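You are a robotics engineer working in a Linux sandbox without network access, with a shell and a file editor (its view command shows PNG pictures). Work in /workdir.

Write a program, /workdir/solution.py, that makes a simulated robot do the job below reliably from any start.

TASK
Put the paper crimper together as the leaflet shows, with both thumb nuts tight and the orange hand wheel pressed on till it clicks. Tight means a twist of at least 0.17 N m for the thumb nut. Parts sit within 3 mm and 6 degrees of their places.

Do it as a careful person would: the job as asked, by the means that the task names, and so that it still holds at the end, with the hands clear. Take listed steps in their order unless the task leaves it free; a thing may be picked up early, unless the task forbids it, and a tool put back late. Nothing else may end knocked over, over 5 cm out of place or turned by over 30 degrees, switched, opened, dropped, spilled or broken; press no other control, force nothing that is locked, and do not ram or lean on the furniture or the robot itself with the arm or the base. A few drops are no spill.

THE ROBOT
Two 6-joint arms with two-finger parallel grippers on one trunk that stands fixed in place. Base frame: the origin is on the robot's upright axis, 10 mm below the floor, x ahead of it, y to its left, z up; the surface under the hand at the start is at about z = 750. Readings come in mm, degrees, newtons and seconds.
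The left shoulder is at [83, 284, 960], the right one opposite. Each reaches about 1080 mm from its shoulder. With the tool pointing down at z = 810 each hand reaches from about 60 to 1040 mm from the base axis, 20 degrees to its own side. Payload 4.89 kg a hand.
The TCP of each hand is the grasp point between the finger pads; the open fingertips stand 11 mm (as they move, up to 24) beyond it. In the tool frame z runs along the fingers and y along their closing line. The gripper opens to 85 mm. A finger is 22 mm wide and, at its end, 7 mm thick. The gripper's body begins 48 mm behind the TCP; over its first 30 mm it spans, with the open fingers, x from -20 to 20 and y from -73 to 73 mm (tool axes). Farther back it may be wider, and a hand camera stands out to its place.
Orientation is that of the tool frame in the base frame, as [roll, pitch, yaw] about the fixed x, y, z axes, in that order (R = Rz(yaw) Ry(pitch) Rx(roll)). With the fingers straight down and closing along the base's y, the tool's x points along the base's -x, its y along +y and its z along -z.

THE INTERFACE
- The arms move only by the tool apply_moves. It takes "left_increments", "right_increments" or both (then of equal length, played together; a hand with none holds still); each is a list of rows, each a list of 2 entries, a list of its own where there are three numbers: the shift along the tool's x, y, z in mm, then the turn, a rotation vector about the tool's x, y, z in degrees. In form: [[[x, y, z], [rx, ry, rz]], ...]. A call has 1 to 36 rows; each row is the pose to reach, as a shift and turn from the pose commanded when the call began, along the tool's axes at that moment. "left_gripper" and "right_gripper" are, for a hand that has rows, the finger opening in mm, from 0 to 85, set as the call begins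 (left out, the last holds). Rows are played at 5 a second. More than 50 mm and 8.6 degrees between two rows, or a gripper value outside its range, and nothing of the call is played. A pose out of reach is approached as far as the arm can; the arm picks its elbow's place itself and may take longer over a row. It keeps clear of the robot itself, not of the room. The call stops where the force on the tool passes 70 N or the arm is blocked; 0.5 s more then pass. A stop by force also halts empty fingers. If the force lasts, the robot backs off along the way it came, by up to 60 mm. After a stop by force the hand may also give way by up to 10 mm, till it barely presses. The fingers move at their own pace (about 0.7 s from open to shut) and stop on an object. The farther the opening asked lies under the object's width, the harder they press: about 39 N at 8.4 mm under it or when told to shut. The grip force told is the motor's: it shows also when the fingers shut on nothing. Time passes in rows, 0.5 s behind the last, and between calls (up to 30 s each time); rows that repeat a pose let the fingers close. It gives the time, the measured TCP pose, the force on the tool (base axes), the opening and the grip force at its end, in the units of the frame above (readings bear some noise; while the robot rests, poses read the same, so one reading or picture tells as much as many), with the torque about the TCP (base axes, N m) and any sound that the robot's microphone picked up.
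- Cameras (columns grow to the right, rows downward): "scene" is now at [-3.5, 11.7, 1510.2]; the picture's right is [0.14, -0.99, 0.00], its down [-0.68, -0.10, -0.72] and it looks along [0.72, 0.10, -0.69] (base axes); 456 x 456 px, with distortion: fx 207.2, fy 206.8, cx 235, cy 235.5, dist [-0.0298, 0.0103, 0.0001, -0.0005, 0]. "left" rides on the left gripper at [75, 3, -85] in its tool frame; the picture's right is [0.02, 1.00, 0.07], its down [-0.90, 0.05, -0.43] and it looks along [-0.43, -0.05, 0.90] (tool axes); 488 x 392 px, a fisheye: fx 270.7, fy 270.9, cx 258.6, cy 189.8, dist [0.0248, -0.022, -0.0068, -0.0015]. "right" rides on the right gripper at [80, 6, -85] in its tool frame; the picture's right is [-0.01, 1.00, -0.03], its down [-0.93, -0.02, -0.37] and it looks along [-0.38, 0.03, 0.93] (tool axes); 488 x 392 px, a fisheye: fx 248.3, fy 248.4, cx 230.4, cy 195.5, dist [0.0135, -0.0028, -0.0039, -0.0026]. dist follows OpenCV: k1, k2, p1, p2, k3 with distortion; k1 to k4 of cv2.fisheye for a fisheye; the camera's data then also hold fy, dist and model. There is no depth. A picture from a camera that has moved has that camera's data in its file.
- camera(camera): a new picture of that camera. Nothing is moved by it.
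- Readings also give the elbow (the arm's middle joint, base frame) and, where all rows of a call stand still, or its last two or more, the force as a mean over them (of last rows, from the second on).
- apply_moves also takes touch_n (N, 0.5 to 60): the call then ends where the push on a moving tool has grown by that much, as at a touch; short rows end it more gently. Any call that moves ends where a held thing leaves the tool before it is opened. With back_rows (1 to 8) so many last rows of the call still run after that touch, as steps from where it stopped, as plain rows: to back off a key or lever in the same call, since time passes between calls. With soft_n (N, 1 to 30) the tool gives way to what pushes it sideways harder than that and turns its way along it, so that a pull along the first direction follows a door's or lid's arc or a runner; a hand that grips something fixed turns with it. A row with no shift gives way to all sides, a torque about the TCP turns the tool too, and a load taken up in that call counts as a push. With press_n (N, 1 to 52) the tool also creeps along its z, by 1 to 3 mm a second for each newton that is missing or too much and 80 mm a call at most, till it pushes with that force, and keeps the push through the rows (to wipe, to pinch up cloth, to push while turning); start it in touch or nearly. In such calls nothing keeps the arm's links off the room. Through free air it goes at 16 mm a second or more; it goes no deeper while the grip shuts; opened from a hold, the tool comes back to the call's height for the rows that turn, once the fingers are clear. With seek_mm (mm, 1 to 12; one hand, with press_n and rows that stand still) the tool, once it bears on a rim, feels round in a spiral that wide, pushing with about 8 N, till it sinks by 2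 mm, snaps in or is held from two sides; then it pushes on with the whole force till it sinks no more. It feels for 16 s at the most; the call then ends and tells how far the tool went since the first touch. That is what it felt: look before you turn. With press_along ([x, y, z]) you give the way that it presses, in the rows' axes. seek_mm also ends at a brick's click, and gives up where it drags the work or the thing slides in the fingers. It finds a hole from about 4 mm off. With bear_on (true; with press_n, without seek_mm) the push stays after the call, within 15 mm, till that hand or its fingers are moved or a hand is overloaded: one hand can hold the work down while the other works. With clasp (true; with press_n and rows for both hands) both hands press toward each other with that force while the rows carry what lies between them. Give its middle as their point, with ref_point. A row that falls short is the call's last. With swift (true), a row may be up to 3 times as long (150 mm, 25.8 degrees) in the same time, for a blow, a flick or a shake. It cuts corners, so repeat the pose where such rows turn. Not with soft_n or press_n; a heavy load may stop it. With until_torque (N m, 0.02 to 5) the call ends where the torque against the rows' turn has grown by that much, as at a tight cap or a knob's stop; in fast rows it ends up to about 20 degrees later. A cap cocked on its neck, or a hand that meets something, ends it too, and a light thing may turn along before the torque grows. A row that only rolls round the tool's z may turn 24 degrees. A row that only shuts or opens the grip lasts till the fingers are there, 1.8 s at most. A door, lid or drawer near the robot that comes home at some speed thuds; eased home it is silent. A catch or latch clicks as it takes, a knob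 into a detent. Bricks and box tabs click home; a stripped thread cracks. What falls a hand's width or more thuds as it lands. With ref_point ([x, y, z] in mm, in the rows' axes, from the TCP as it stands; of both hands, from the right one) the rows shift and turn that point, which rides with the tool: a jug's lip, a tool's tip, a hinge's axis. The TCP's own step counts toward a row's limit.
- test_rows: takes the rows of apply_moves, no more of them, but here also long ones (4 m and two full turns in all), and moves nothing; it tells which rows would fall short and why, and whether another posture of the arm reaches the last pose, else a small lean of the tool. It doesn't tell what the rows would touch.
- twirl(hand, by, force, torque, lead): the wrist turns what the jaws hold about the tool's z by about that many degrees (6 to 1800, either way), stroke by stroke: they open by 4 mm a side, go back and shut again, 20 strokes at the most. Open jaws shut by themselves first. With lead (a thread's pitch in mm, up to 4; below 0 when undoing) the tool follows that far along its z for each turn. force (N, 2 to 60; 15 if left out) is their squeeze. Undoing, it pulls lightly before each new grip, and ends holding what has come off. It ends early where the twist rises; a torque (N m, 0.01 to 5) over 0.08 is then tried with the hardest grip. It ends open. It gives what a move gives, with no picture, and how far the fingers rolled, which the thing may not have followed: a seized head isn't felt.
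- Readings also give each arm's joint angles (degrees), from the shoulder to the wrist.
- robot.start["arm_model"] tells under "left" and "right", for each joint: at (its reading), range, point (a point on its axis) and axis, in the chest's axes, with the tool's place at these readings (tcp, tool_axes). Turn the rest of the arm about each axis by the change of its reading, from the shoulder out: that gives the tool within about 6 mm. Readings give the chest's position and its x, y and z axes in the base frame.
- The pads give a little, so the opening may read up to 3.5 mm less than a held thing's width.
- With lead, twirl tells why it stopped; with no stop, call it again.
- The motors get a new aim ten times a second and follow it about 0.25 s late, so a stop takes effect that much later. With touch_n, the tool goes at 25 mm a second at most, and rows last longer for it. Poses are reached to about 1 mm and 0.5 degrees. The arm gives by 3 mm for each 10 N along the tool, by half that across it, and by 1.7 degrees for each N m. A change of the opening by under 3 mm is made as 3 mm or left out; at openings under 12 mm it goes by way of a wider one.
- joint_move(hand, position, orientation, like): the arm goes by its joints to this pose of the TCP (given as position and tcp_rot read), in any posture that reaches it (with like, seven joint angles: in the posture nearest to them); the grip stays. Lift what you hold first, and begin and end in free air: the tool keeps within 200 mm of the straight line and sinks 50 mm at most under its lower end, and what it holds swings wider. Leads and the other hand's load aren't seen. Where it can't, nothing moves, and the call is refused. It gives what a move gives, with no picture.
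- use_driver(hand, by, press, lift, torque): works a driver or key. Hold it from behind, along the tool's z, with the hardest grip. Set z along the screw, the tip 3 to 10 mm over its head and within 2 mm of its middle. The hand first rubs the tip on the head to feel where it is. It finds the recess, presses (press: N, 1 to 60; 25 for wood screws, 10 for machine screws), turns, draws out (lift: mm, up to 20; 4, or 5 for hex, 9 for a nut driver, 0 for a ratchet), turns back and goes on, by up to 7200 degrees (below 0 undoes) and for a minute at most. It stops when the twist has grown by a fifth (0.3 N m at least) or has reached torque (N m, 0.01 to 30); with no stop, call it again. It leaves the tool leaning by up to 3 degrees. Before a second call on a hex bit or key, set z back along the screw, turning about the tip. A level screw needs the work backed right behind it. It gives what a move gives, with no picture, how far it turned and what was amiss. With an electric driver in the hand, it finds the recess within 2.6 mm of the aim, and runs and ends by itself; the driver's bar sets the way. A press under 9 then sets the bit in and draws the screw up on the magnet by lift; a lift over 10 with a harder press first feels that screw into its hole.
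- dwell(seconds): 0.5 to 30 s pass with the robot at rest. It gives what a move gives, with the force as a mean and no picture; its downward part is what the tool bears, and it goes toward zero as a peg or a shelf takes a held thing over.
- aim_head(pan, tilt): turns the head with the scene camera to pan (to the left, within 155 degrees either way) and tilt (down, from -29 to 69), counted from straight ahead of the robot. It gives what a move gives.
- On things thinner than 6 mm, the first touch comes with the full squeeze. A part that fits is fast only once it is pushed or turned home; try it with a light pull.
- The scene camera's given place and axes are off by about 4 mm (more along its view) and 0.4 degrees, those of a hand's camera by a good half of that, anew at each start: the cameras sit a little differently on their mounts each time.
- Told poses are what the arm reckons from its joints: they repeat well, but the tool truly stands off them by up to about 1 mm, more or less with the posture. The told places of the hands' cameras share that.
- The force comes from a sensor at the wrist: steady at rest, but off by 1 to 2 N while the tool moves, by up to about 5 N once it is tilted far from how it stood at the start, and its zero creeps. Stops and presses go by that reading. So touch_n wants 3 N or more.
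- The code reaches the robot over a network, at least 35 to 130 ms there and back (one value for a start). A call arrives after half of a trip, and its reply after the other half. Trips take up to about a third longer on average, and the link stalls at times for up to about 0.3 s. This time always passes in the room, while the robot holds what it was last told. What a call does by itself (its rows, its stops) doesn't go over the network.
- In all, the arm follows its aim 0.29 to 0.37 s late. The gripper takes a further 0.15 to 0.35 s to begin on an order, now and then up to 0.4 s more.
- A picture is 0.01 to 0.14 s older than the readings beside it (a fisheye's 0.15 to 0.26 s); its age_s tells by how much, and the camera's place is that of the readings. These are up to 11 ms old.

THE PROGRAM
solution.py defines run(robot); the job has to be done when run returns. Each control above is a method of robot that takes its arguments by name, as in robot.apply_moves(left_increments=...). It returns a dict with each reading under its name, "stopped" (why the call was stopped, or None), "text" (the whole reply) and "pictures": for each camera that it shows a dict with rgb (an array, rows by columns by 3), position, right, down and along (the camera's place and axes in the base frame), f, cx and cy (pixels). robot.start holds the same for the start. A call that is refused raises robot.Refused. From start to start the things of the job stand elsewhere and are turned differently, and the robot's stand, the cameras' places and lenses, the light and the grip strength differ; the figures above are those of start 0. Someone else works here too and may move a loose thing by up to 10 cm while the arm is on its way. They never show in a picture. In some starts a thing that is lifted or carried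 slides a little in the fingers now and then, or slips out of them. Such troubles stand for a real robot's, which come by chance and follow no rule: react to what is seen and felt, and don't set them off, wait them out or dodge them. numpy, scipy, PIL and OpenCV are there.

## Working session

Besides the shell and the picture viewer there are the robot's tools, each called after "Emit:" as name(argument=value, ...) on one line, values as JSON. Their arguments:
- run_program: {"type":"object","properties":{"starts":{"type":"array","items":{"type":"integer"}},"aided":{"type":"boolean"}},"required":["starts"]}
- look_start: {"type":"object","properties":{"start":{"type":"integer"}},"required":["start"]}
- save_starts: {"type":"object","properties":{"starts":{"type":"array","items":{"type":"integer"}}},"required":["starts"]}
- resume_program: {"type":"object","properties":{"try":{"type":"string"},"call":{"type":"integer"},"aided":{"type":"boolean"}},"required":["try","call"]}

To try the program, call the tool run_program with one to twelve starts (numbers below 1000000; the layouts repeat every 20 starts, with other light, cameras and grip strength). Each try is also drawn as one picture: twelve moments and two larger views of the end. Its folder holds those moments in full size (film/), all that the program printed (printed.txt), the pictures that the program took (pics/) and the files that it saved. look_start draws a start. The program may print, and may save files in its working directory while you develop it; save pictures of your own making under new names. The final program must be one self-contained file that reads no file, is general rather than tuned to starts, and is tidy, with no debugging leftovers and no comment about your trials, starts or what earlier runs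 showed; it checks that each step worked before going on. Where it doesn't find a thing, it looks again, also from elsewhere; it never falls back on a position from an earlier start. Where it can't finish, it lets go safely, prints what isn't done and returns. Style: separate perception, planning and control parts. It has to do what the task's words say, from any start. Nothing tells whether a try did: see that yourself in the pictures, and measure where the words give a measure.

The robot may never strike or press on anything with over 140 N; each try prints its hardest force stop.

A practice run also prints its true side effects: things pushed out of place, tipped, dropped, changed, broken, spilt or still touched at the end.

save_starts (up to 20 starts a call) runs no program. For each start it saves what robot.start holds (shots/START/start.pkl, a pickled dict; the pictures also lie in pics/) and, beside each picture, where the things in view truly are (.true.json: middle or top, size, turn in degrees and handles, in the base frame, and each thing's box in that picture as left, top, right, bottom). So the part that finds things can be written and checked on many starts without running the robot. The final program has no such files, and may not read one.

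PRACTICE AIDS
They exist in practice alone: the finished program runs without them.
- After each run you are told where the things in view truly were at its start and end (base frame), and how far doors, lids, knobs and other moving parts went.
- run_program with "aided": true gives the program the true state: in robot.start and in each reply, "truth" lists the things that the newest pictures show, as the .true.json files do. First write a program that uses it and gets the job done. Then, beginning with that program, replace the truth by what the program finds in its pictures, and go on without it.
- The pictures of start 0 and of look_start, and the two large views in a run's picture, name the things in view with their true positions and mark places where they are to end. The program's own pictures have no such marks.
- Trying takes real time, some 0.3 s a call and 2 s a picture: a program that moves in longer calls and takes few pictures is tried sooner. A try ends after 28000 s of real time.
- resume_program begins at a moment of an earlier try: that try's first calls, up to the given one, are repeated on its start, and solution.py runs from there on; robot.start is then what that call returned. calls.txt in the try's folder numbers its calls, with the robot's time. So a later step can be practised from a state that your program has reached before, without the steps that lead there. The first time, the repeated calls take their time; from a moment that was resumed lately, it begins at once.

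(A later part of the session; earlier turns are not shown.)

```bash
cd /workdir && cat src/00_head.py src/10_kit.py
```

```text
"""Assembles the paper crimper with a two-armed robot.

Parts of this file: geometry, the kit's shapes, perception, planning, control, and the job.
Lengths are in mm, angles in degrees, forces in N. A pose is a 4 x 4 matrix.
"""
import contextlib
import functools
import itertools
import math

import cv2
import numpy as np
from scipy import ndimage
from scipy.optimize import linprog
from scipy.spatial.transform import Rotation


# ======================================================================================
# Geometry
# ======================================================================================

X, Y, Z = np.eye(3)


def unit(v):
    v = np.asarray(v, float)
    return v / (np.linalg.norm(v, axis=-1, keepdims=True) + 1e-12)


def turn(vector):
    """The rotation matrix of a rotation vector."""
    return cv2.Rodrigues(np.radians(np.asarray(vector, float)))[0]


def turn_vector(matrix):
    return Rotation.from_matrix(matrix).as_rotvec(degrees=True)


def pose(place=(0, 0, 0), axes=np.eye(3)):
    result = np.eye(4)
    result[:3, :3], result[:3, 3] = axes, place
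    return result


def spin(vector):
    return pose(axes=turn(vector))


def inverse(p):
    return pose(-p[:3, :3].T @ p[:3, 3], p[:3, :3].T)


def carry(p, points):
    return np.asarray(points, float) @ p[:3, :3].T + p[:3, 3]


def moved(p, shift=(0, 0, 0), vector=(0, 0, 0)):
    """The pose shifted, and turned about its own origin, along the outer frame's axes."""
    return pose(p[:3, 3] + shift, turn(vector) @ p[:3, :3])


def gap(a, b):
    """The distance and the angle between two poses."""
    return (float(np.linalg.norm(a[:3, 3] - b[:3, 3])),
            float(np.linalg.norm(turn_vector(a[:3, :3].T @ b[:3, :3]))))


def angle_between(a, b):
    return math.degrees(math.acos(float(np.clip(unit(a) @ unit(b), -1, 1))))


def heading(v):
    return math.degrees(math.atan2(v[1], v[0]))


def wrap(angle):
    return (angle + 180) % 360 - 180


def spaced(lo, hi, step):
    """The middles of equal pieces of a span."""
    count = max(1, math.ceil((hi - lo) / step - 0.013))
    return lo + (np.arange(count) + 0.5) * (hi - lo) / count


def fenced(lo, hi, step):
    """The ends of equal pieces of a span."""
    return np.linspace(lo, hi, math.ceil((hi - lo) / step) + 1)


def lattice(*values):
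    return np.stack(np.meshgrid(*values, indexing="ij"), -1).astype(float)


class Box:
    """A block along the axes, its edges rounded by a small radius (one for all, or one for each direction)."""

    def __init__(self, xs, ys, zs, rounding=0.0):
        self.lo, self.hi = np.sort(np.array([xs, ys, zs], float)).T
        self.rounding = np.ones(3) * rounding

    def scaled(self, k):
        return Box(*zip(self.lo * k, self.hi * k), self.rounding * k)

    def distance(self, points):
        """How far points lie outside (below zero: inside)."""
        return np.maximum(self.lo - points, points - self.hi).max(-1)

    def span(self, eye, rays):
        """Where rays enter and leave, in ray lengths."""
        rays = np.where(np.abs(rays) < 1e-9, 1e-9, rays)
        a, b = (self.lo - eye) / rays, (self.hi - eye) / rays
        return np.minimum(a, b).max(-1), np.maximum(a, b).min(-1)

    def skin(self, step):
        points = lattice(*(fenced(lo, hi, step) for lo, hi in zip(self.lo, self.hi))).reshape(-1, 3)
        return points[self.distance(points) > -1e-6]

    def edges(self, step):
        """For each edge: points, their direction, and their offset from the rounding's axis."""
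        for axis in range(3):
            i, j = (axis + 1) % 3, (axis + 2) % 3
            along = spaced(self.lo[axis], self.hi[axis], step)
            for a, b in itertools.product((-1, 1), repeat=2):
                out = a * np.eye(3)[i] + b * np.eye(3)[j]
                rows = np.tile([np.where(out > 0, self.hi, self.lo), np.eye(3)[axis], out * self.rounding[axis]],
                               (len(along), 1, 1))
                rows[:, 0, axis] = along
                yield rows


class Rod:
    """A cylinder along one of the axes."""

    def __init__(self, axis, through, radius, ends):
        self.axis, self.radius = axis, radius
        self.through = np.array(through, float)
        self.ends = np.sort(np.array(ends, float))
        self.lo = self.through - radius * (1 - axis) + axis * self.ends[0]
        self.hi = self.through + radius * (1 - axis) + axis * self.ends[1]

    def scaled(self, k):
        return Rod(self.axis, self.through * k, self.radius * k, self.ends * k)

    def distance(self, points):
        along = points @ self.axis
        across = np.linalg.norm((points - self.through) * (1 - self.axis), axis=-1)
        return np.maximum(across - self.radius, np.maximum(self.ends[0] - along, along - self.ends[1]))

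    def span(self, eye, rays):
        start, way = (eye - self.through) * (1 - self.axis), rays * (1 - self.axis)
        a, b = (way * way).sum(-1) + 1e-12, way @ start
        root = np.sqrt(np.maximum(b * b - a * (start @ start - self.radius ** 2), 0))
        along = rays @ self.axis
        along = np.where(np.abs(along) < 1e-9, 1e-9, along)
        first, last = ((end - eye @ self.axis) / along for end in self.ends)
        return (np.maximum((-b - root) / a, np.minimum(first, last)),
                np.minimum((-b + root) / a, np.maximum(first, last)))

    def ring(self, step):
        angles = spaced(0, 2 * np.pi, min(step / self.radius, 0.4))[:, None]
        return np.cos(angles) * np.roll(self.axis, 1) + np.sin(angles) * np.roll(self.axis, 2)

    def skin(self, step):
        middles = self.through + fenced(*self.ends, step)[:, None] * self.axis
        return np.vstack([middles, *(middles + self.radius * way for way in self.ring(step))])

    def edges(self, step):
        ring = self.ring(step)
        for end in self.ends:
            points = self.through + self.axis * end + self.radius * ring
            yield np.stack([points, np.cross(self.axis, ring), 0 * ring], 1)

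    def lines(self, directions, step):
        """Lines along the mantle, in these directions from the axis."""
        along = spaced(*self.ends, step)[:, None] * self.axis
        for direction in directions:
            yield np.stack([self.through + self.radius * direction + along, 0 * along + self.axis, 0 * along], 1)

    def outline(self, eye, step):
        to_eye = (eye - self.through) * (1 - self.axis)
        cos = min(self.radius / (np.linalg.norm(to_eye) + 1e-9), 1.0)
        side = np.cross(self.axis, unit(to_eye)) * math.sqrt(1 - cos * cos)
        return self.lines([unit(to_eye) * cos + side, unit(to_eye) * cos - side], step)


class Shape:
    """Boxes and rods joined, less some bores, with points along the edges that result."""

    def __init__(self, solids, bores=(), step=1.5):
        self.solids, self.bores, self.step = list(solids), list(bores), step
        self.lo = np.min([s.lo for s in self.solids], 0)
        self.hi = np.max([s.hi for s in self.solids], 0)
        self.reach = float(np.linalg.norm(np.maximum(-self.lo, self.hi)))

    def scaled(self, k):
        return Shape([s.scaled(k) for s in self.solids], [b.scaled(k) for b in self.bores], self.step * k)

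    def distance(self, points):
        return np.min([s.distance(points) for s in self.solids], 0)

    def contains(self, points):
        inside = self.distance(points) < 0
        for bore in self.bores:
            inside &= bore.distance(points) > 0
        return inside

    def creases(self):
        """Those edges of the solids and bores at which the whole shape has a corner."""
        pieces = [e for s in self.solids + self.bores for e in s.edges(self.step)]
        for bore in self.bores:
            pieces += bore.lines([np.roll(bore.axis, 1), -np.roll(bore.axis, 1)], self.step)
        rows = np.vstack(pieces)
        u = unit(np.cross(rows[:, 1], [0.31, 0.53, 0.79]))
        v = np.cross(rows[:, 1], u)
        filled = np.mean([self.contains(rows[:, 0] + 0.1 * (math.cos(a) * u + math.sin(a) * v))
                          for a in spaced(0, 2 * np.pi, np.pi / 8)], 0)
        return rows[np.abs(np.abs(filled - 0.5) - 0.25) < 0.14]

    def skin(self):
        """Points spread over the faces and edges."""
        return np.vstack([solid.skin(2 * self.step) for solid in self.solids])

    def edges(self, eye):
        """Points on the edges and outlines as this eye sees them, their directions, and which are in sight."""
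        outlines = [line for s in self.solids if isinstance(s, Rod) for line in s.outline(eye, self.step)]
        corners, ways, bulges = np.vstack([self.creases] + outlines).transpose(1, 0, 2)
        diagonal = unit(bulges)
        grazing = unit(np.cross(ways, corners - eye))
        match = (grazing * diagonal).sum(1, keepdims=True)
        shown = np.where(np.abs(match) > math.sqrt(0.5), grazing * np.sign(match), diagonal)
        points = corners - bulges + shown * np.abs(bulges).max(1, keepdims=True)
        return points, ways, ~self.hides(eye, corners)

    def hides(self, eye, points, beyond=1.0):
        """Whether the lines of sight, followed to so many times the points' distance, pass through the shape."""
        enter, leave = Box(*zip(self.lo, self.hi)).span(eye, points - eye)
        hidden = np.minimum(leave, beyond) > np.maximum(enter, 0)
        rays = points[hidden] - eye
        if len(rays):
            holes = [b.span(eye, rays) for b in self.bores]
            through = np.zeros(len(rays))
            for solid in self.solids:
                a, b = solid.span(eye, rays)
                a, b = np.maximum(a, 0), np.minimum(b, beyond)
                through += np.maximum(b - a, 0) - sum(np.maximum(np.minimum(b, d) - np.maximum(a, c), 0) for c, d in holes)
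            hidden[hidden.copy()] = through * np.linalg.norm(rays, axis=-1) > 0.2
        return hidden


# ======================================================================================
# The kit and the gripper
#
# The kit's sizes are nominal ones; its common scale is measured at the start. The frame's
# x runs along the rollers toward the hand wheel, its y away from the feed plate, and its
# origin lies on the board under the rollers' middle. A part's origin is its middle, and
# its axes are the frame's once it is in place (the wheel's z points away from its hub).
# ======================================================================================

SIDES = (-1, 1)
NUT, WHEEL = "thumb nut", "hand wheel"
POST_X, POST_Y, POST_TOP, STUD_TOP = 60.0, 18.0, 80.0, 99.5
BEARING_X = POST_X + 0.4  # outward within their play, to leave room for the rollers' collars
PEDESTAL_Y, PEDESTAL_TOP, PIN_TOP = -47.0, 46.0, 52.0
LOWER_AXIS, UPPER_AXIS = 40.0, 64.0
SHORT_END, LONG_END = 70.5, 86.0
NUT_FLATS = 45.0  # degrees from one to the next
BOARD_HALF, BOARD_THICKNESS = np.array([330.0, 160.0]), 12.0


def frame_shape():
    solids = [Box((-74.5, 74.5), (-67.5, 39.5), (2.1, 10.6)),
              Box((-22.2, 22.2), (-56.1, -38.0), (10.6, PEDESTAL_TOP), (3.5, 3.5, 2.5))]
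    for side in SIDES:
        xs = (side * 54.3, side * 65.7)
        solids += [Box(xs, (s * 11.1, s * 24.9), (7, POST_TOP), 1.5) for s in SIDES]
        solids += [Box(xs, (-POST_Y, POST_Y), (7, 25.5)),
                   Rod(Z, (side * POST_X, -side * POST_Y, 0), 3, (POST_TOP, STUD_TOP - 1)),
                   Rod(Z, (side * 14, PEDESTAL_Y, 0), 1.6, (PEDESTAL_TOP, PIN_TOP - 0.5))]
    return Shape(solids, step=2.5)


def board_shape():
    """The board, with the rests for the rollers, the bridge and the feed plate that are part of it."""
    solids = [Box((-BOARD_HALF[0], BOARD_HALF[0]), (-BOARD_HALF[1], BOARD_HALF[1]), (-BOARD_THICKNESS, 0))]
    for side in SIDES:
        for x, y, half in ((235 + 40 * side, 110, 21), (190 + 25 * side, 15, 13)):
            solids.append(Box((x - 4, x + 4), (y - half, y + half), (0, 7)))
        for y in (45, 115):
            xs = (-234 + 42 * side, -226 + 42 * side)
            solids += [Box(xs, (y - 8, y + 8), (0, 9.8))] + [Box(xs, (y + 8 * s, y + 11.5 * s), (0, 17)) for s in SIDES]
    return Shape(solids, step=8)


def bearing_shape(height, grooves):
    zs = (-height / 2, height / 2)
    cheeks = [Box((side * 6.5, side * 9.5), (-15, 15), zs) for side in SIDES]
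    return Shape([Box((-6.5, 6.5), (-10.7, 10.7), zs)] + cheeks,
                 [Rod(X, (0, 0, side * height / 2), 4.2, (-9.5, 9.5)) for side in grooves], step=1.4)


def roller_shape(end):
    return Shape([Rod(X, (0, 0, 0), 11.6, (-33.3, 33.3)), Rod(X, (0, 0, 0), 5.8, (-50, 50)),
                  Rod(X, (0, 0, 0), 3.95, (-SHORT_END, end))], step=2)


def bridge_shape():
    return Shape([Box((-72, 72), (-26, 26), (-4, 4), (0, 0, 4))],
                 [Rod(Z, (side * POST_X, -side * POST_Y, 0), 3.5, (-4, 4)) for side in SIDES], step=2.5)


def plate_shape():
    lips = [Box((side * 33.3, side * 36), (-17, 17), (0.5, 5.5)) for side in SIDES]
    return Shape([Box((-36, 36), (-17, 17), (-5.5, 0.5))] + lips,
                 [Rod(Z, (side * 14, 0, 0), 2.7, (-5.5, 0.5)) for side in SIDES], step=1.8)


def nut_shape():
    return Shape([Rod(Z, (0, 0, 0), 12.35, (-3, 7)), Rod(Z, (0, 0, 0), 7, (-7, -3))],
                 [Rod(Z, (0, 0, 0), 2.8, (-7, 7))], step=1.4)


def wheel_shape():
    return Shape([Rod(Z, (0, 0, 0), 21, (-4, 10)), Rod(Z, (0, 0, 0), 9, (-10, -4))],
                 [Rod(Z, (0, 0, 0), 4, (-10, 4))], step=1.8)


# A colour is its warmth, greenness and lightness less those of the board; these are their spans.
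GOLDEN = ((0.8, 4), (-0.2, 1), (-3, 3))
WHITE = ((0.25, 0.9), (-0.2, 0.1), (-0.15, 3))
BLACK = ((0.15, 0.8), (-0.2, 0.1), (-3, 0.2))
STEEL = ((0.2, 0.9), (-0.2, 0.15), (-3, 3))
PURPLE = ((0, 0.7), (-1, -0.17), (-3, 3))


class Kind:
    """A kind of part.

    seats: its poses in the frame; lead: how far from a seat it first meets the frame, coming along `way`;
    twins: the turns that leave it as it is; ups: its axes that may point up at rest, the right one first;
    pinches: its axes along which fingers can close, the one that suits the seat first.
    """

    def __init__(self, name, shape, colour, seats, lead, twins, ups, pinches, way=-Z):
        self.name, self.shape, self.colour, self.seats, self.lead = name, shape, np.array(colour), seats, lead
        self.twins, self.pinches, self.way = twins, pinches, way
        self.faces = [turn(180 * X) if up[2] < 0 else turn(90 * np.cross(up, Z)) for up in ups]
        self.size = shape.hi - shape.lo
        self.long, self.roller = self.size[0] > 60, name.endswith("roller")

    def alike(self, a, b):
        """Whether the part looks the same with these two sets of axes."""
        return any(np.trace(a.T @ b @ twin[:3, :3]) > 2.9997 for twin in self.twins)


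def kit(k):
    """The kinds of parts at this scale, in the leaflet's order."""
    def seat(x, y, z, vector=0 * Z):
        return pose(k * np.array([x, y, z]), turn(vector))

    def turns(axis, step):
        return [spin(angle * axis) for angle in range(0, 360, step)]

    def bearing(name, colour, foot, height, grooves):
        twins = [a @ b for a in turns(Z, 180) for b in turns(X, 360 // len(grooves))]
        return Kind(name + " bearing", bearing_shape(height, grooves).scaled(k), colour,
                    [seat(side * BEARING_X, 0, foot + height / 2) for side in SIDES], k * (POST_TOP - foot),
                    twins, (Z, X, Y, -Z), (X, Y))

    def roller(name, end, axis):
        twins = [a @ b for a in turns(Z, 180 if end == SHORT_END else 360) for b in turns(X, 15)]
        return Kind(name + " roller", roller_shape(end).scaled(k), STEEL, [seat(0, 0, axis)], 6 * k, twins, [Z], [Y])

    return [Kind("feed plate", plate_shape().scaled(k), STEEL, [seat(0, PEDESTAL_Y, PEDESTAL_TOP + 5.5)],
                 k * (PIN_TOP - PEDESTAL_TOP), turns(Z, 180), (Z, Y, -Z), (Y, X)),
            bearing("brass", GOLDEN, LOWER_AXIS - 14, 14, [1]),
            roller("long", LONG_END, LOWER_AXIS),
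            bearing("white", WHITE, LOWER_AXIS, 24, SIDES),
            roller("short", SHORT_END, UPPER_AXIS),
            bearing("black", BLACK, UPPER_AXIS, 16, [-1]),
            Kind("bridge", bridge_shape().scaled(k), PURPLE, [seat(0, 0, POST_TOP + 4.3)],
                 k * (STUD_TOP - POST_TOP), turns(Z, 180), (Z, -Z), [Y]),
            Kind(NUT, nut_shape().scaled(k), GOLDEN, [seat(s * POST_X, -s * POST_Y, POST_TOP + 15.5) for s in SIDES],
                 k * (STUD_TOP - POST_TOP - 8.3), turns(Z, 15), (Z, X, -Z), [Y]),
            Kind(WHEEL, wheel_shape().scaled(k), GOLDEN, [seat(LONG_END - 1, 0, LOWER_AXIS, 90 * Y)],
                 11 * k, turns(Z, 15), (Z, X, -Z), [Y], -X)]


def tip_reach(opening):
    """How far the fingertips stand beyond the TCP: they swing forward as they close."""
    return math.sqrt(57.1 ** 2 - (opening / 2 - 4.9) ** 2) - 32.9


def gripper_shape(opening):
    half, tip = opening / 2, tip_reach(opening)
    solids = [Box((-20, 20), (-73, 73), (-102, -60)), Box((-20, 20), (-22, 22), (-60, -48)),
              Rod(Z, (0, 0, 0), 40, (-200, -102)), Box((-56, -20), (-20, 20), (-120, -83))]
    for s in SIDES:
        solids += [Box((-11, 11), (s * half, s * (half + 7)), (tip - 42, tip)),
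                   Box((-9, 9), (s * (half + 7), s * (half + 13.5)), (tip - 42, tip - 6)),
                   Box((-14, 14), (s * half, s * (half + 32)), (tip - 58, tip - 42)),
                   Box((-19.5, 19.5), (s * half * 0.6, s * min(half + 48, 75)), (-61, tip - 58))]
    return Shape(solids)


@functools.lru_cache(maxsize=None)
def hand_shape(opening):
    """The gripper with its camera and the wrist."""
    return Shape(gripper_shape(opening).solids + [Box((58, 106), (-24, 24), (-120, -79)),
                                                  Rod(Z, (0, 0, 0), 70, (-330, -200))], step=5)
```

```bash
cd /workdir && cat src/20_vision.py src/30_bench.py
```

```text
# ======================================================================================
# Perception: pictures, and fitting shapes to their edges
# ======================================================================================

EDGE_WAYS = 8


def told_camera(picture):
    u, _, vt = np.linalg.svd(np.array([picture["right"], picture["down"], picture["along"]], float).T)
    return pose(picture["position"], u @ vt)


def sample(image, pixels, mode=cv2.INTER_LINEAR):
    """The image's values at a table (or a list) of pixel places."""
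    table = np.float32(pixels if pixels.ndim == 3 else pixels[None])
    values = cv2.remap(image, table[..., 0], table[..., 1], mode, borderMode=cv2.BORDER_REPLICATE)
    return values if pixels.ndim == 3 else values[0]


class Picture:
    """A picture with its lens."""

    def __init__(self, data):
        self.rgb = np.asarray(data["rgb"], np.uint8)
        self.focal = np.array([data["f"], data.get("fy", data["f"])], float)
        self.centre = np.array([data["cx"], data["cy"]], float)
        self.dist = np.array(data.get("dist", [0] * 5), float)
        self.fisheye = data.get("model") == "fisheye"

    def project(self, points):
        """Pixel places of points given in the camera's axes."""
        radius = np.hypot(points[..., 0], points[..., 1]) + 1e-9
        bent = np.arctan2(radius, points[..., 2])
        terms = self.dist
        if not self.fisheye:
            bent, terms = np.tan(np.minimum(bent, 1.3)), self.dist[[0, 1, 4]]
        bent = bent * np.polyval([*terms[::-1], 1], bent * bent)
        return points[..., :2] * (bent / radius)[..., None] * self.focal + self.centre

    def covers(self, pixels):
        inside = ((pixels > 4) & (pixels < np.array(self.rgb.shape[1::-1]) - 5)).all(-1)
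        return inside & (np.linalg.norm((pixels - self.centre) / self.focal, axis=-1) < 0.98)

    def tints(self):
        """Each pixel's warmth, greenness and lightness."""
        logs = np.log(cv2.GaussianBlur(self.rgb.astype(np.float32), (0, 0), 1.0) + 6)
        return logs @ np.float32([[1, 0, -1], [-0.5, 1, -0.5], [1 / 3] * 3]).T

    def edges(self):
        return Edges(self.rgb)


class Edges:
    """A picture's edges, with changes of colour stressed against those of brightness."""

    def __init__(self, rgb):
        image = cv2.GaussianBlur(rgb.astype(np.float32) / 255, (0, 0), 0.7)
        grey = (image @ np.float32([0.3, 0.55, 0.15]))[..., None]
        self.image = grey + 1.5 * (image - grey)
        self.level = cv2.blur(image.mean(2), (7, 7)) + 0.05

    def maps(self):
        """For each of some directions, how clearly an edge with that normal passes near each pixel (0 to 255)."""
        du, dv = (cv2.Sobel(self.image, -1, *order) / 8 for order in ((1, 0), (0, 1)))
        slopes = [np.linalg.norm(du * math.cos(a) + dv * math.sin(a), axis=2) / self.level
                  for a in np.arange(EDGE_WAYS) * np.pi / EDGE_WAYS]
        maps = []
        for i, slope in enumerate(slopes):
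            across = slopes[i - EDGE_WAYS // 2]
            clear = np.maximum(slope - 1.5 * across - 0.015, 0) / (slope + 0.06)
            maps.append(cv2.GaussianBlur(clear, (0, 0), 0.9))
        return np.uint8(np.array(maps) * 255)

    def find(self, pixels, normals, radius):
        """How far along each normal the likeliest edge lies, and how clear it is (0 to 1)."""
        steps = np.arange(-radius - 1, radius + 1.01, 0.5)
        line = pixels[:, None] + steps[None, :, None] * normals[:, None]
        sideways = (normals[:, ::-1] * (-1, 1))[:, None]
        profile = sum(sample(self.image, line + k * sideways, cv2.INTER_CUBIC) for k in (-1, 0, 1)) / 3
        slope = np.linalg.norm(profile[:, 2:] - profile[:, :-2], axis=2) / sample(self.level, pixels)[:, None]
        before, here, after, steps = slope[:, :-2], slope[:, 1:-1], slope[:, 2:], steps[2:-2]
        merit = ((here > before) & (here >= after)) * np.sqrt(here) * np.exp(-(steps / radius) ** 2)
        best = np.arange(len(merit)), merit.argmax(1)
        clarity = (merit[best] > 0) * np.clip((here[best] - 0.03) / 0.12, 0, 1)
        bend = np.minimum(before[best] - 2 * here[best] + after[best], -1e-9)
        return np.where(clarity > 0, steps[best[1]] + (before[best] - after[best]) / (4 * bend), 0), clarity


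class View:
    """A picture, the pose that it was taken from, and the (shape, pose) of things known to block the sight."""

    def __init__(self, picture, camera, blockers=()):
        self.picture, self.camera, self.blockers = picture, camera, list(blockers)
        self.eye = camera[:3, 3]

    def project(self, points):
        return self.picture.project((points - self.eye) @ self.camera[:3, :3])

    def shows(self, points):
        seen = self.picture.covers(self.project(points))
        for shape, place in self.blockers:
            back = inverse(place)
            seen &= ~shape.hides(carry(back, self.eye), carry(back, points))
        return seen

    def tints(self, points):
        return sample(self.picture.tints, self.project(points))

    def past(self, blockers):
        return View(self.picture, self.camera, self.blockers + list(blockers))

    def relative_to(self, origin):
        back = inverse(origin)
        return View(self.picture, back @ self.camera, [(shape, back @ place) for shape, place in self.blockers])

    def slopes(self, points):
        """How many pixels each point's image moves for a millimetre along each axis."""
        return (self.project(points[..., None, :] + 0.01 * np.eye(3)) - self.project(points)[..., None, :]) * 100


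class Outline:
    """Where a view should show the edges of a shape at a pose."""

    def __init__(self, view, shape, place):
        self.view, self.edges = view, view.picture.edges
        points, ways, facing = shape.edges(carry(inverse(place), view.eye))
        points, ways = carry(place, points[facing]), ways[facing] @ place[:3, :3].T
        seen = view.shows(points)
        self.share = float(seen.mean()) if len(seen) else 0.0
        self.points, self.ways = points[seen], ways[seen]
        self.pixels = view.project(self.points)
        along = view.project(self.points + 0.1 * self.ways) - self.pixels
        self.normals = unit(along)[:, ::-1] * (1, -1)
        self.lengths = np.linalg.norm(np.cross(self.ways, unit(self.points - view.eye)), axis=1)

    def __len__(self):
        return len(self.points)

    def measure(self, radius):
        """For each point: pixels moved across its edge per mm along each axis, pixels to go, and a weight."""
        offsets, clarity = self.edges.find(self.pixels, self.normals, radius)
        return np.einsum("nij,nj->ni", self.view.slopes(self.points), self.normals), offsets, clarity * self.lengths


def rigid_columns(points, slopes, origin):
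    """How edge offsets change with a shift along, and a turn about, the axes of a pose."""
    axes = origin[:3, :3]
    return np.hstack([slopes @ axes, np.radians(np.cross(points - origin[:3, 3], slopes)) @ axes])


def robust_step(columns, offsets, weights, radius, so_far, spread):
    """The change of parameters that best explains the offsets, stray edges aside, within a prior spread."""
    prior = 1 / np.square(spread)
    step = np.zeros(len(prior))
    for width in (1.0, 0.7, 0.5, 0.4, 0.4):
        trust = weights / (1 + ((offsets - columns @ step) / (width * radius)) ** 2) ** 2
        step = np.linalg.solve(columns.T @ (columns * trust[:, None]) + np.diag(prior),
                               columns.T @ (trust * offsets) - prior * so_far)
    return step


def refine(shape, views, start, spread, radii=(3, 3, 2, 2, 1.5)):
    """The pose near the start whose edges fit the views; spread is the likely shift and turn along each axis."""
    place, total = start, np.zeros(6)
    for radius in radii:
        outlines = [o for o in (Outline(view, shape, place) for view in views) if len(o)]
        if not outlines:
            break
        slopes, offsets, weights = (np.concatenate(c) for c in zip(*(o.measure(radius) for o in outlines)))
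        columns = rigid_columns(np.vstack([o.points for o in outlines]), slopes, pose(place[:3, 3]))
        step = robust_step(columns, offsets, weights, radius, total, spread)
        place, total = moved(place, step[:3], step[3:]), total + step
    return place


class Fit:
    """How well the views bear out a pose: support is the share of its edges found, evidence grows with their number."""

    def __init__(self, shape, views, place):
        found = expected = 0.0
        for view in views:
            outline = Outline(view, shape, place)
            if len(outline):
                offsets, clarity = outline.edges.find(outline.pixels, outline.normals, 2)
                found += (np.sqrt(clarity) * np.exp(-(offsets / 1.2) ** 2)) @ outline.lengths
                expected += outline.lengths.sum()
        self.pose, self.support, self.evidence = place, found / max(expected, 20), found - 0.45 * expected


def match(shape, views, trials, spread, keep=3):
    """The best fit among trials, each of them some axes and a cluster of places."""
    ranked = []
    for axes, places in trials:
        middle, scores, expected = places.mean(0), np.zeros(len(places)), 20.0
        for view in views:
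            outline = Outline(view, shape, pose(middle, axes))
            maps = outline.edges.maps
            pixels = outline.pixels[:, None] + (places - middle) @ view.slopes(outline.points)
            columns, rows = np.clip(np.rint(pixels).astype(int), 0, np.array(maps.shape[:0:-1]) - 1).T
            ways = np.rint(np.arctan2(*outline.normals.T[::-1]) / np.pi * EDGE_WAYS).astype(int) % EDGE_WAYS
            scores += maps[ways, rows, columns] @ outline.lengths
            expected += outline.lengths.sum()
        ranked.append((scores.max() / expected, pose(places[scores.argmax()], axes)))
    ranked.sort(key=lambda entry: -entry[0])
    fits = [Fit(shape, views, refine(shape, views, place, spread)) for _, place in ranked[:keep]]
    return max(fits, key=lambda fit: fit.evidence)


class Calibration:
    """The frame's pose, the kit's scale, each camera's mount error and each arm's offset, fitted together."""

    def __init__(self, frame, scale):
        self.frame, self.scale = frame, scale
        self.mounts, self.offsets = np.zeros((2, 6)), np.zeros((2, 3))
        self.views, self.touches = [], {}

    def mount_error(self, arm):
        return pose(self.mounts[arm, :3], turn(self.mounts[arm, 3:]))

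    def corrected(self, arm, view):
        return View(view.picture, moved(view.camera @ self.mount_error(arm), self.offsets[arm]), view.blockers)

    def fit(self, radii):
        """Uses views (arm, uncorrected view) and touches (arm: told height of the pedestal's top)."""
        spread = np.r_[[30] * 4, 0.05, np.tile([2, 2, 2, 0.3, 0.3, 0.3], 2), [0.7] * 6]
        for radius in radii:
            shape = frame_shape().scaled(self.scale)
            rows = [self._edge_rows(arm, self.corrected(arm, view), shape, radius) for arm, view in self.views]
            rows += [self._touch_row(arm, height) for arm, height in self.touches.items()]
            so_far = np.r_[np.zeros(5), self.mounts.ravel(), self.offsets.ravel()]
            step = robust_step(*(np.concatenate(c) for c in zip(*rows)), radius, so_far, spread)
            self.frame = moved(self.frame, step[:3], step[3] * Z)
            self.scale *= 1 + step[4]
            self.mounts += step[5:17].reshape(2, 6)
            self.offsets += step[17:].reshape(2, 3)

    def supports(self):
        shape = frame_shape().scaled(self.scale)
        return [Fit(shape, [self.corrected(arm, view)], self.frame).support for arm, view in self.views]

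    def _edge_rows(self, arm, view, shape, radius):
        outline = Outline(view, shape, self.frame)
        columns = np.zeros((len(outline), 23))
        if not len(outline):
            return columns, np.zeros(0), np.zeros(0)
        slopes, offsets, weights = outline.measure(radius)
        columns[:, :4] = rigid_columns(outline.points, slopes, pose(self.frame[:3, 3]))[:, [0, 1, 2, 5]]
        columns[:, 4] = (slopes * (outline.points - self.frame[:3, 3])).sum(1)
        columns[:, 5 + 6 * arm:11 + 6 * arm] = -rigid_columns(outline.points, slopes, view.camera)
        columns[:, 17 + 3 * arm:20 + 3 * arm] = -slopes
        return columns, offsets, weights

    def _touch_row(self, arm, height):
        columns = np.zeros((1, 23))
        columns[0, [2, 4, 19 + 3 * arm]] = 1, PEDESTAL_TOP * self.scale, -1
        miss = height + self.offsets[arm, 2] - self.frame[2, 3] - PEDESTAL_TOP * self.scale
        return 0.1 * columns, np.array([0.1 * miss]), np.array([3e5])


# ======================================================================================
# Perception: what lies where
# ======================================================================================

CELL = 2.5
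LEVEL = [5, 5, 0.01, 0.01, 0.01, 5]
FREE = [4, 4, 3, 6, 6, 8]
LEAST_SUPPORT = 0.5


def largest_patch(mask, points):
    """The rectangle round the mask's largest patch: its pose (x along it, toward the right) and its sides."""
    count, labels, stats, _ = cv2.connectedComponentsWithStats(np.uint8(ndimage.binary_opening(mask, iterations=2)))
    if count < 2:
        return None, (0, 0)
    patch = points[labels == 1 + stats[1:, cv2.CC_STAT_AREA].argmax()]
    middle, sides, angle = cv2.minAreaRect(np.float32(patch[:, :2]))
    yaw = (angle + 90 * (sides[1] > sides[0])) % 180 - 180
    return pose([*middle, patch[0, 2]], turn(yaw * Z)), sorted(sides, reverse=True)


def rough_layout(view, height):
    """The blue board's and the purple frame's rough poses from the head's picture, if it shows them."""
    points = lattice(np.arange(150, 1100, 4), np.arange(-800, 800, 4), [height])[:, :, 0]
    tints = view.tints(points)
    board, sides = largest_patch((tints[..., 0] < -0.15) & view.shows(points), points)
    if not (520 < sides[0] < 760 and 240 < sides[1] < 420):
        return None
    on_board = (np.abs(carry(inverse(board), points)[..., :2]) < np.array(sides) / 2).all(-1)
    frame, _ = largest_patch(on_board & (tints[..., 1] < np.median(tints[on_board, 1]) + PURPLE[1][1]), points)
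    return None if frame is None else (board, frame)


def find_frame(views, near, scales, lifts):
    """The frame's fit and scale, sought round a place: first by its colour, then by its edges."""
    points = near + lattice(np.arange(-200, 200, CELL), np.arange(-200, 200, CELL), [10])[:, :, 0]
    purple = seen = 0
    for view in views:
        shown, greenness = view.shows(points), view.tints(points)[..., 1]
        if shown.any():
            purple, seen = purple + shown * (greenness < np.median(greenness[shown]) + PURPLE[1][1]), seen + shown
    base, _ = largest_patch(ndimage.binary_closing(purple > 0.6 * seen, iterations=2), points)
    if base is None:
        return None, None
    shifts = lattice(fenced(-10, 10, 2), fenced(-10, 10, 2), np.array(lifts) - 10).reshape(-1, 3)
    turned = [base @ spin((flip + angle) * Z) for flip in (0, 180) for angle in fenced(-6, 6, 2)]
    spread = [5, 5, np.ptp(lifts) + 0.01, 0.01, 0.01, 5]
    fits = [(match(frame_shape().scaled(k), views,
                   [(p[:3, :3], carry(p, 14 * k * Y) + shifts) for p in turned], spread, 1), k)
            for k in scales]
    return max(fits, key=lambda entry: entry[0].support)


class Part:
    def __init__(self, kind, place):
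        self.kind, self.pose = kind, place

    @property
    def place(self):
        return self.pose[:3, 3]

    @property
    def body(self):
        return self.kind.shape, self.pose


class Clutter:
    """A map from above of what stands out in colour from both the board and the table."""

    def __init__(self, bench, views):
        local = lattice(np.arange(-480, 480, CELL), np.arange(-230, 260, CELL), [0])[:, :, 0]
        self.points = carry(bench.board, local)
        self.points[..., 2] = bench.floor(self.points) + 7
        self.outside = outside = bench.past_edge(self.points)
        total, weights = np.zeros(outside.shape), 0.3
        for view in views:
            steepness = unit(view.eye - self.points)[..., 2]
            shown = steepness > 0.5
            shown[shown.copy()] = view.shows(self.points[shown])
            tints = view.tints(self.points) * np.float32([1, 1.5, 0.3])
            grounds = [tints[shown & ground] for ground in (outside < -10, (outside > 10) & (outside < 40))]
            gaps = [np.linalg.norm(tints - np.median(ground, 0), axis=-1) for ground in grounds if len(ground) > 50]
            if gaps:
                total = total + shown * steepness ** 2 * np.clip((np.min(gaps, 0) - 0.12) / 0.2, 0, 1)
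                weights = weights + shown * steepness ** 2
        # Long streaks are the leaflet and the edges of the board and the table.
        self.level = cv2.morphologyEx(np.float32(total / weights), cv2.MORPH_TOPHAT, np.ones((101, 1)))

    def erase(self, shape, place):
        local, eye = carry(inverse(place), self.points), carry(inverse(place), place[:3, 3] + 1e4 * Z)
        self.level[ndimage.binary_dilation(shape.hides(eye, local, 1.01), iterations=2)] = 0

    def seeds(self, kind):
        """Places and yaws at which a patch has about this kind's size, the likeliest first."""
        count = math.ceil(kind.shape.reach / CELL) + 6
        cells = lattice(*[np.arange(-count, count + 1) * CELL] * 2, [0])[:, :, 0]
        yaws, responses = np.arange(0, 180, 6 if kind.long else 180), []
        for yaw in yaws:
            outside = (kind.shape.distance(cells @ turn(yaw * Z)) if kind.long
                       else np.linalg.norm(cells, axis=-1) - kind.size[:2].mean() / 2)
            core, rim = outside < 0, (outside > 7) & (outside < 14)
            responses.append(cv2.filter2D(self.level, -1, np.float32(core / core.sum() - 0.7 * rim / rim.sum())))
        best, ways = np.max(responses, 0), np.argmax(responses, 0)
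        peaks = (best > 0.35) & (best == ndimage.maximum_filter(best, 9))
        return [(self.points[peaks][i], yaws[ways[peaks][i]]) for i in np.argsort((self.outside > 15)[peaks] - best[peaks])]


class Bench:
    """What is known of the board, the frame with the parts fitted so far, and the loose parts."""

    def __init__(self, board, frame, scale):
        self.board, self.frame, self.scale = board, frame, scale
        self.kinds = kit(scale)
        self.board_shape, self.frame_shape = board_shape().scaled(scale), frame_shape().scaled(scale)
        self.loose, self.fitted = [], []

    def assembly(self):
        return [(self.frame_shape, self.frame)] + [(kind.shape, self.frame @ seat) for kind, seat in self.fitted]

    def bodies(self, but=None):
        return self.assembly() + [part.body for part in self.loose if part is not but]

    def missing(self, kind):
        known = [part.kind for part in self.loose] + [fitted for fitted, _ in self.fitted]
        return len(kind.seats) - known.count(kind)

    def past_edge(self, points):
        """How far points lie outside the board, seen from above."""
        return (np.abs(carry(inverse(self.board), points)[..., :2]) - BOARD_HALF * self.scale).max(-1)

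    def floor(self, points):
        return self.board[2, 3] - (self.past_edge(points) > 0) * BOARD_THICKNESS * self.scale

    def resting(self, shape, axes, places):
        """The places, each at the height where the shape touches the board or the table."""
        skin = shape.skin[::1 + len(shape.skin) // 200] @ axes.T
        return np.c_[places[:, :2], (self.floor(places[:, None] + skin) - skin[:, 2]).max(1)]

    def best_views(self, views, place, part=None):
        """The nearest views that show a place, with all else that is known as blocking their sight."""
        views = [view.past(self.bodies(part)) for view in views if unit(view.eye - place)[2] > 0.45]
        probes = place + lattice((-8, 8), (-8, 8), [6]).reshape(-1, 3)
        views = [view for view in views if view.shows(probes).mean() > 0.4]
        return sorted(views, key=lambda view: np.linalg.norm(view.eye - place))[:4]

    def has_colour(self, colour, views, place):
        probes = place + lattice(*[fenced(-6, 6, 3)] * 2, (-2, 2)).reshape(-1, 3)
        board = carry(self.board, lattice(fenced(-300, 300, 30), fenced(-140, 140, 20), [0]).reshape(-1, 3))
        tints = [view.tints(probes).mean(0) - np.median(view.tints(board[shown]), 0)
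                 for view in views if (shown := view.shows(board)).any()]
        return bool(tints) and ((colour[:, 0] < np.mean(tints, 0)) & (np.mean(tints, 0) < colour[:, 1])).all()

    def _frame_fit(self, views, start, radii):
        views = [view.past((kind.shape, start @ seat) for kind, seat in self.fitted) for view in views]
        return Fit(self.frame_shape, views, refine(self.frame_shape, views, start, LEVEL, radii))

    def track_frame(self, views):
        """Takes the frame's pose anew. Tells whether the views show it."""
        fit = self._frame_fit(views, self.frame, (5, 3, 2, 2, 1.5))
        if fit.support < 0.6:
            found, _ = find_frame(views, self.frame[:3, 3], [self.scale], [0])
            if found is not None:
                fit = max(fit, self._frame_fit(views, found.pose, (5, 3, 2, 2, 1.5)), key=lambda f: f.support)
        log('frame', self, fit)
        if fit.support > LEAST_SUPPORT:
            self.frame = fit.pose
        return fit.support > LEAST_SUPPORT

    def frame_stands(self, view):
        """Whether the view shows the frame where it was last measured."""
        known, best = (self._frame_fit([view], self.frame, radii).support for radii in ((), (5, 3, 2, 1.5)))
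        log('stands', known, best)
        return known > max(0.75 * best, 0.42)

    def is_seated(self, kind, seat, views):
        """Whether the views show such a part in this seat."""
        others = [(self.frame_shape, self.frame)] + [(k.shape, self.frame @ s) for k, s in self.fitted if s is not seat]
        views = [view.past(others) for view in views]
        fit = Fit(kind.shape, views, refine(kind.shape, views, self.frame @ seat, [1, 1, 0.5, 1, 1, 2]))
        distance, angle = gap(fit.pose, self.frame @ seat)
        log('seated', kind, fit, self.frame, seat)
        return fit.support > 0.55 and distance < 2.5 and angle < 5

    def lies_there(self, part, view):
        """Whether the view shows the loose part where it was last measured."""
        views = [view.past(self.bodies(part))]
        fit = Fit(part.kind.shape, views, refine(part.kind.shape, views, part.pose, [0.3] * 6))
        log('lies', fit.support, *gap(fit.pose, part.pose))
        return fit.support > 0.45

    def update(self, views):
        """Checks the loose parts that the views show, and seeks those that are missing."""
        for part in list(self.loose):
            own = self.best_views(views, part.place, part)
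            if len(own) > 1:
                fit = Fit(part.kind.shape, own, refine(part.kind.shape, own, part.pose, FREE))
                nearest = Fit(part.kind.shape, own[:1], fit.pose)
                log('check', part, fit, nearest)
                place = self._bedded(part.kind, own, fit.pose)
                if min(fit.support, nearest.support + 0.07) > LEAST_SUPPORT and gap(place, part.pose)[0] < 3:
                    part.pose = place
                else:
                    self.loose.remove(part)
        wanted = sorted(filter(self.missing, self.kinds), key=lambda kind: -kind.size[0] * kind.size[1])
        if wanted:
            clutter = Clutter(self, [view.past(self.assembly()) for view in views])
            for part in self.loose:
                clutter.erase(*part.body)
            for thorough in (False, True):
                for kind in wanted:
                    self._seek(kind, views, clutter, thorough)

    def _bedded(self, kind, views, place):
        """The pose let down onto the board, its rests or the table, where it is all but that."""
        skin = carry(place, kind.shape.skin)
        heights = skin[:, 2] - self.floor(skin)
        local = carry(inverse(self.board), skin)
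        for rest in self.board_shape.solids[1:]:
            over = (rest.distance(local * (1, 1, 0) + Z) < -0.3) & (local[:, 2] > rest.hi[2] - 3)
            heights[over] = local[over, 2] - rest.hi[2]
        level = turn(heading(place[:3, 0]) * Z)[:, :2]
        rises = np.c_[np.ones(len(skin)), np.radians(np.cross(skin - place[:3, 3], Z)) @ level]
        lowest = linprog(X, -rises, heights, bounds=[(None, None), (0, 0) if kind.roller else (-6, 6), (-6, 6)]).x
        rested = moved(place, lowest[0] * Z, level @ lowest[1:])
        change = np.abs(carry(rested, kind.shape.skin) - skin).max()
        log('bed', kind, place, rested, change)
        if change > 2 + 0.045 * kind.shape.reach or np.abs(rested[2, :3]).max() < 0.985:
            return place
        return refine(kind.shape, views, rested, LEVEL, (2, 2, 1.5))

    def _seek(self, kind, views, clutter, thorough):
        for seed, yaw in clutter.seeds(kind)[:5 if kind.long else 14] if self.missing(kind) else ():
            own = self.best_views(views, seed)
            if not self.missing(kind) or len(own) < 2 or not self.has_colour(kind.colour, own, seed):
                continue
            fit = match(kind.shape, own, self._trials(kind, seed, yaw, thorough), FREE)
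            fit = self._right_way_round(kind, own, fit)
            log('seek', kind, seed, thorough, fit)
            if fit.support > (LEAST_SUPPORT if thorough or kind.roller else 0.68):
                self.loose.append(Part(kind, self._bedded(kind, own, fit.pose)))
                clutter.erase(kind.shape, fit.pose)

    def _trials(self, kind, seed, yaw, thorough):
        """The ways in which the part may lie near the seed; thorough ones are also on other faces and on things."""
        yaws = [yaw + end + d for end in (0, 180) for d in fenced(-10, 10, 2)] if kind.long else range(0, 360, 15)
        level = []
        for face, angle in itertools.product(kind.faces if thorough else kind.faces[:1], yaws):
            axes = self.board[:3, :3] @ turn(angle * Z) @ face
            if not any(kind.alike(axes, other) for other in level):
                level.append(axes)
        leans = [0 * Z]
        if not kind.long and abs(self.past_edge(seed) - 4) < 12:
            outward = unit([self.past_edge(seed + axis) - self.past_edge(seed) for axis in (X, Y, Z)])
            leans += [angle * np.cross(Z, outward) for angle in (14, 28, 42)]
        along, across = (27, 7.5) if kind.roller else (9, 7.5) if kind.long else (6, 6)
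        shifts = lattice(fenced(-along, along, 1.5), fenced(-across, across, 1.5), [0]).reshape(-1, 3)
        places = carry(pose(seed, self.board[:3, :3] @ turn(yaw * Z)), shifts)
        lifts = fenced(0, 15 if thorough else 7.5 * kind.long, 2.5)
        for lean, axes in itertools.product(leans, level):
            low = self.resting(kind.shape, turn(lean) @ axes, places)
            yield turn(lean) @ axes, np.vstack([low + lift * Z for lift in lifts])

    def _right_way_round(self, kind, views, fit):
        """Parts look much the same upside down or end for end, so both ways are tried."""
        if kind.roller:
            longer = max((fit.pose @ spin(end * Z) for end in (0, 180)), key=lambda p: self._shaft_goes_on(views, p))
            agrees = (self._shaft_goes_on(views, longer) > 0.68) == (kind.name == "long roller")
            return Fit(kind.shape, views if agrees else [], longer)
        other = fit.pose @ spin(180 * Y)
        if kind.alike(fit.pose[:3, :3], other[:3, :3]):
            return fit
        return max(fit, Fit(kind.shape, views, refine(kind.shape, views, other, FREE)), key=lambda f: f.evidence)

    def _shaft_goes_on(self, views, place):
        """How much the stretch that only the long roller has looks like shaft, not like what is beside it (0 to 1)."""
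        stretch = carry(place, self.scale * fenced(SHORT_END + 4, LONG_END - 3, 1)[:, None] * X)
        shaft = stretch - 18 * self.scale * place[:3, 0]
        votes = []
        for view in views:
            aside = 9 * unit(np.cross(place[:3, 0], view.eye - stretch[0]))
            others = np.median(view.tints(shaft), 0), view.tints(stretch + aside), view.tints(stretch - aside)
            to_shaft, *to_sides = (np.linalg.norm((view.tints(stretch) - o) * (1, 1, 0.25), axis=1) for o in others)
            votes += list((1 - to_shaft / (np.min(to_sides, 0) + to_shaft + 1e-6))[view.shows(stretch)])
        return float(np.median(votes)) if votes else 0.0
```

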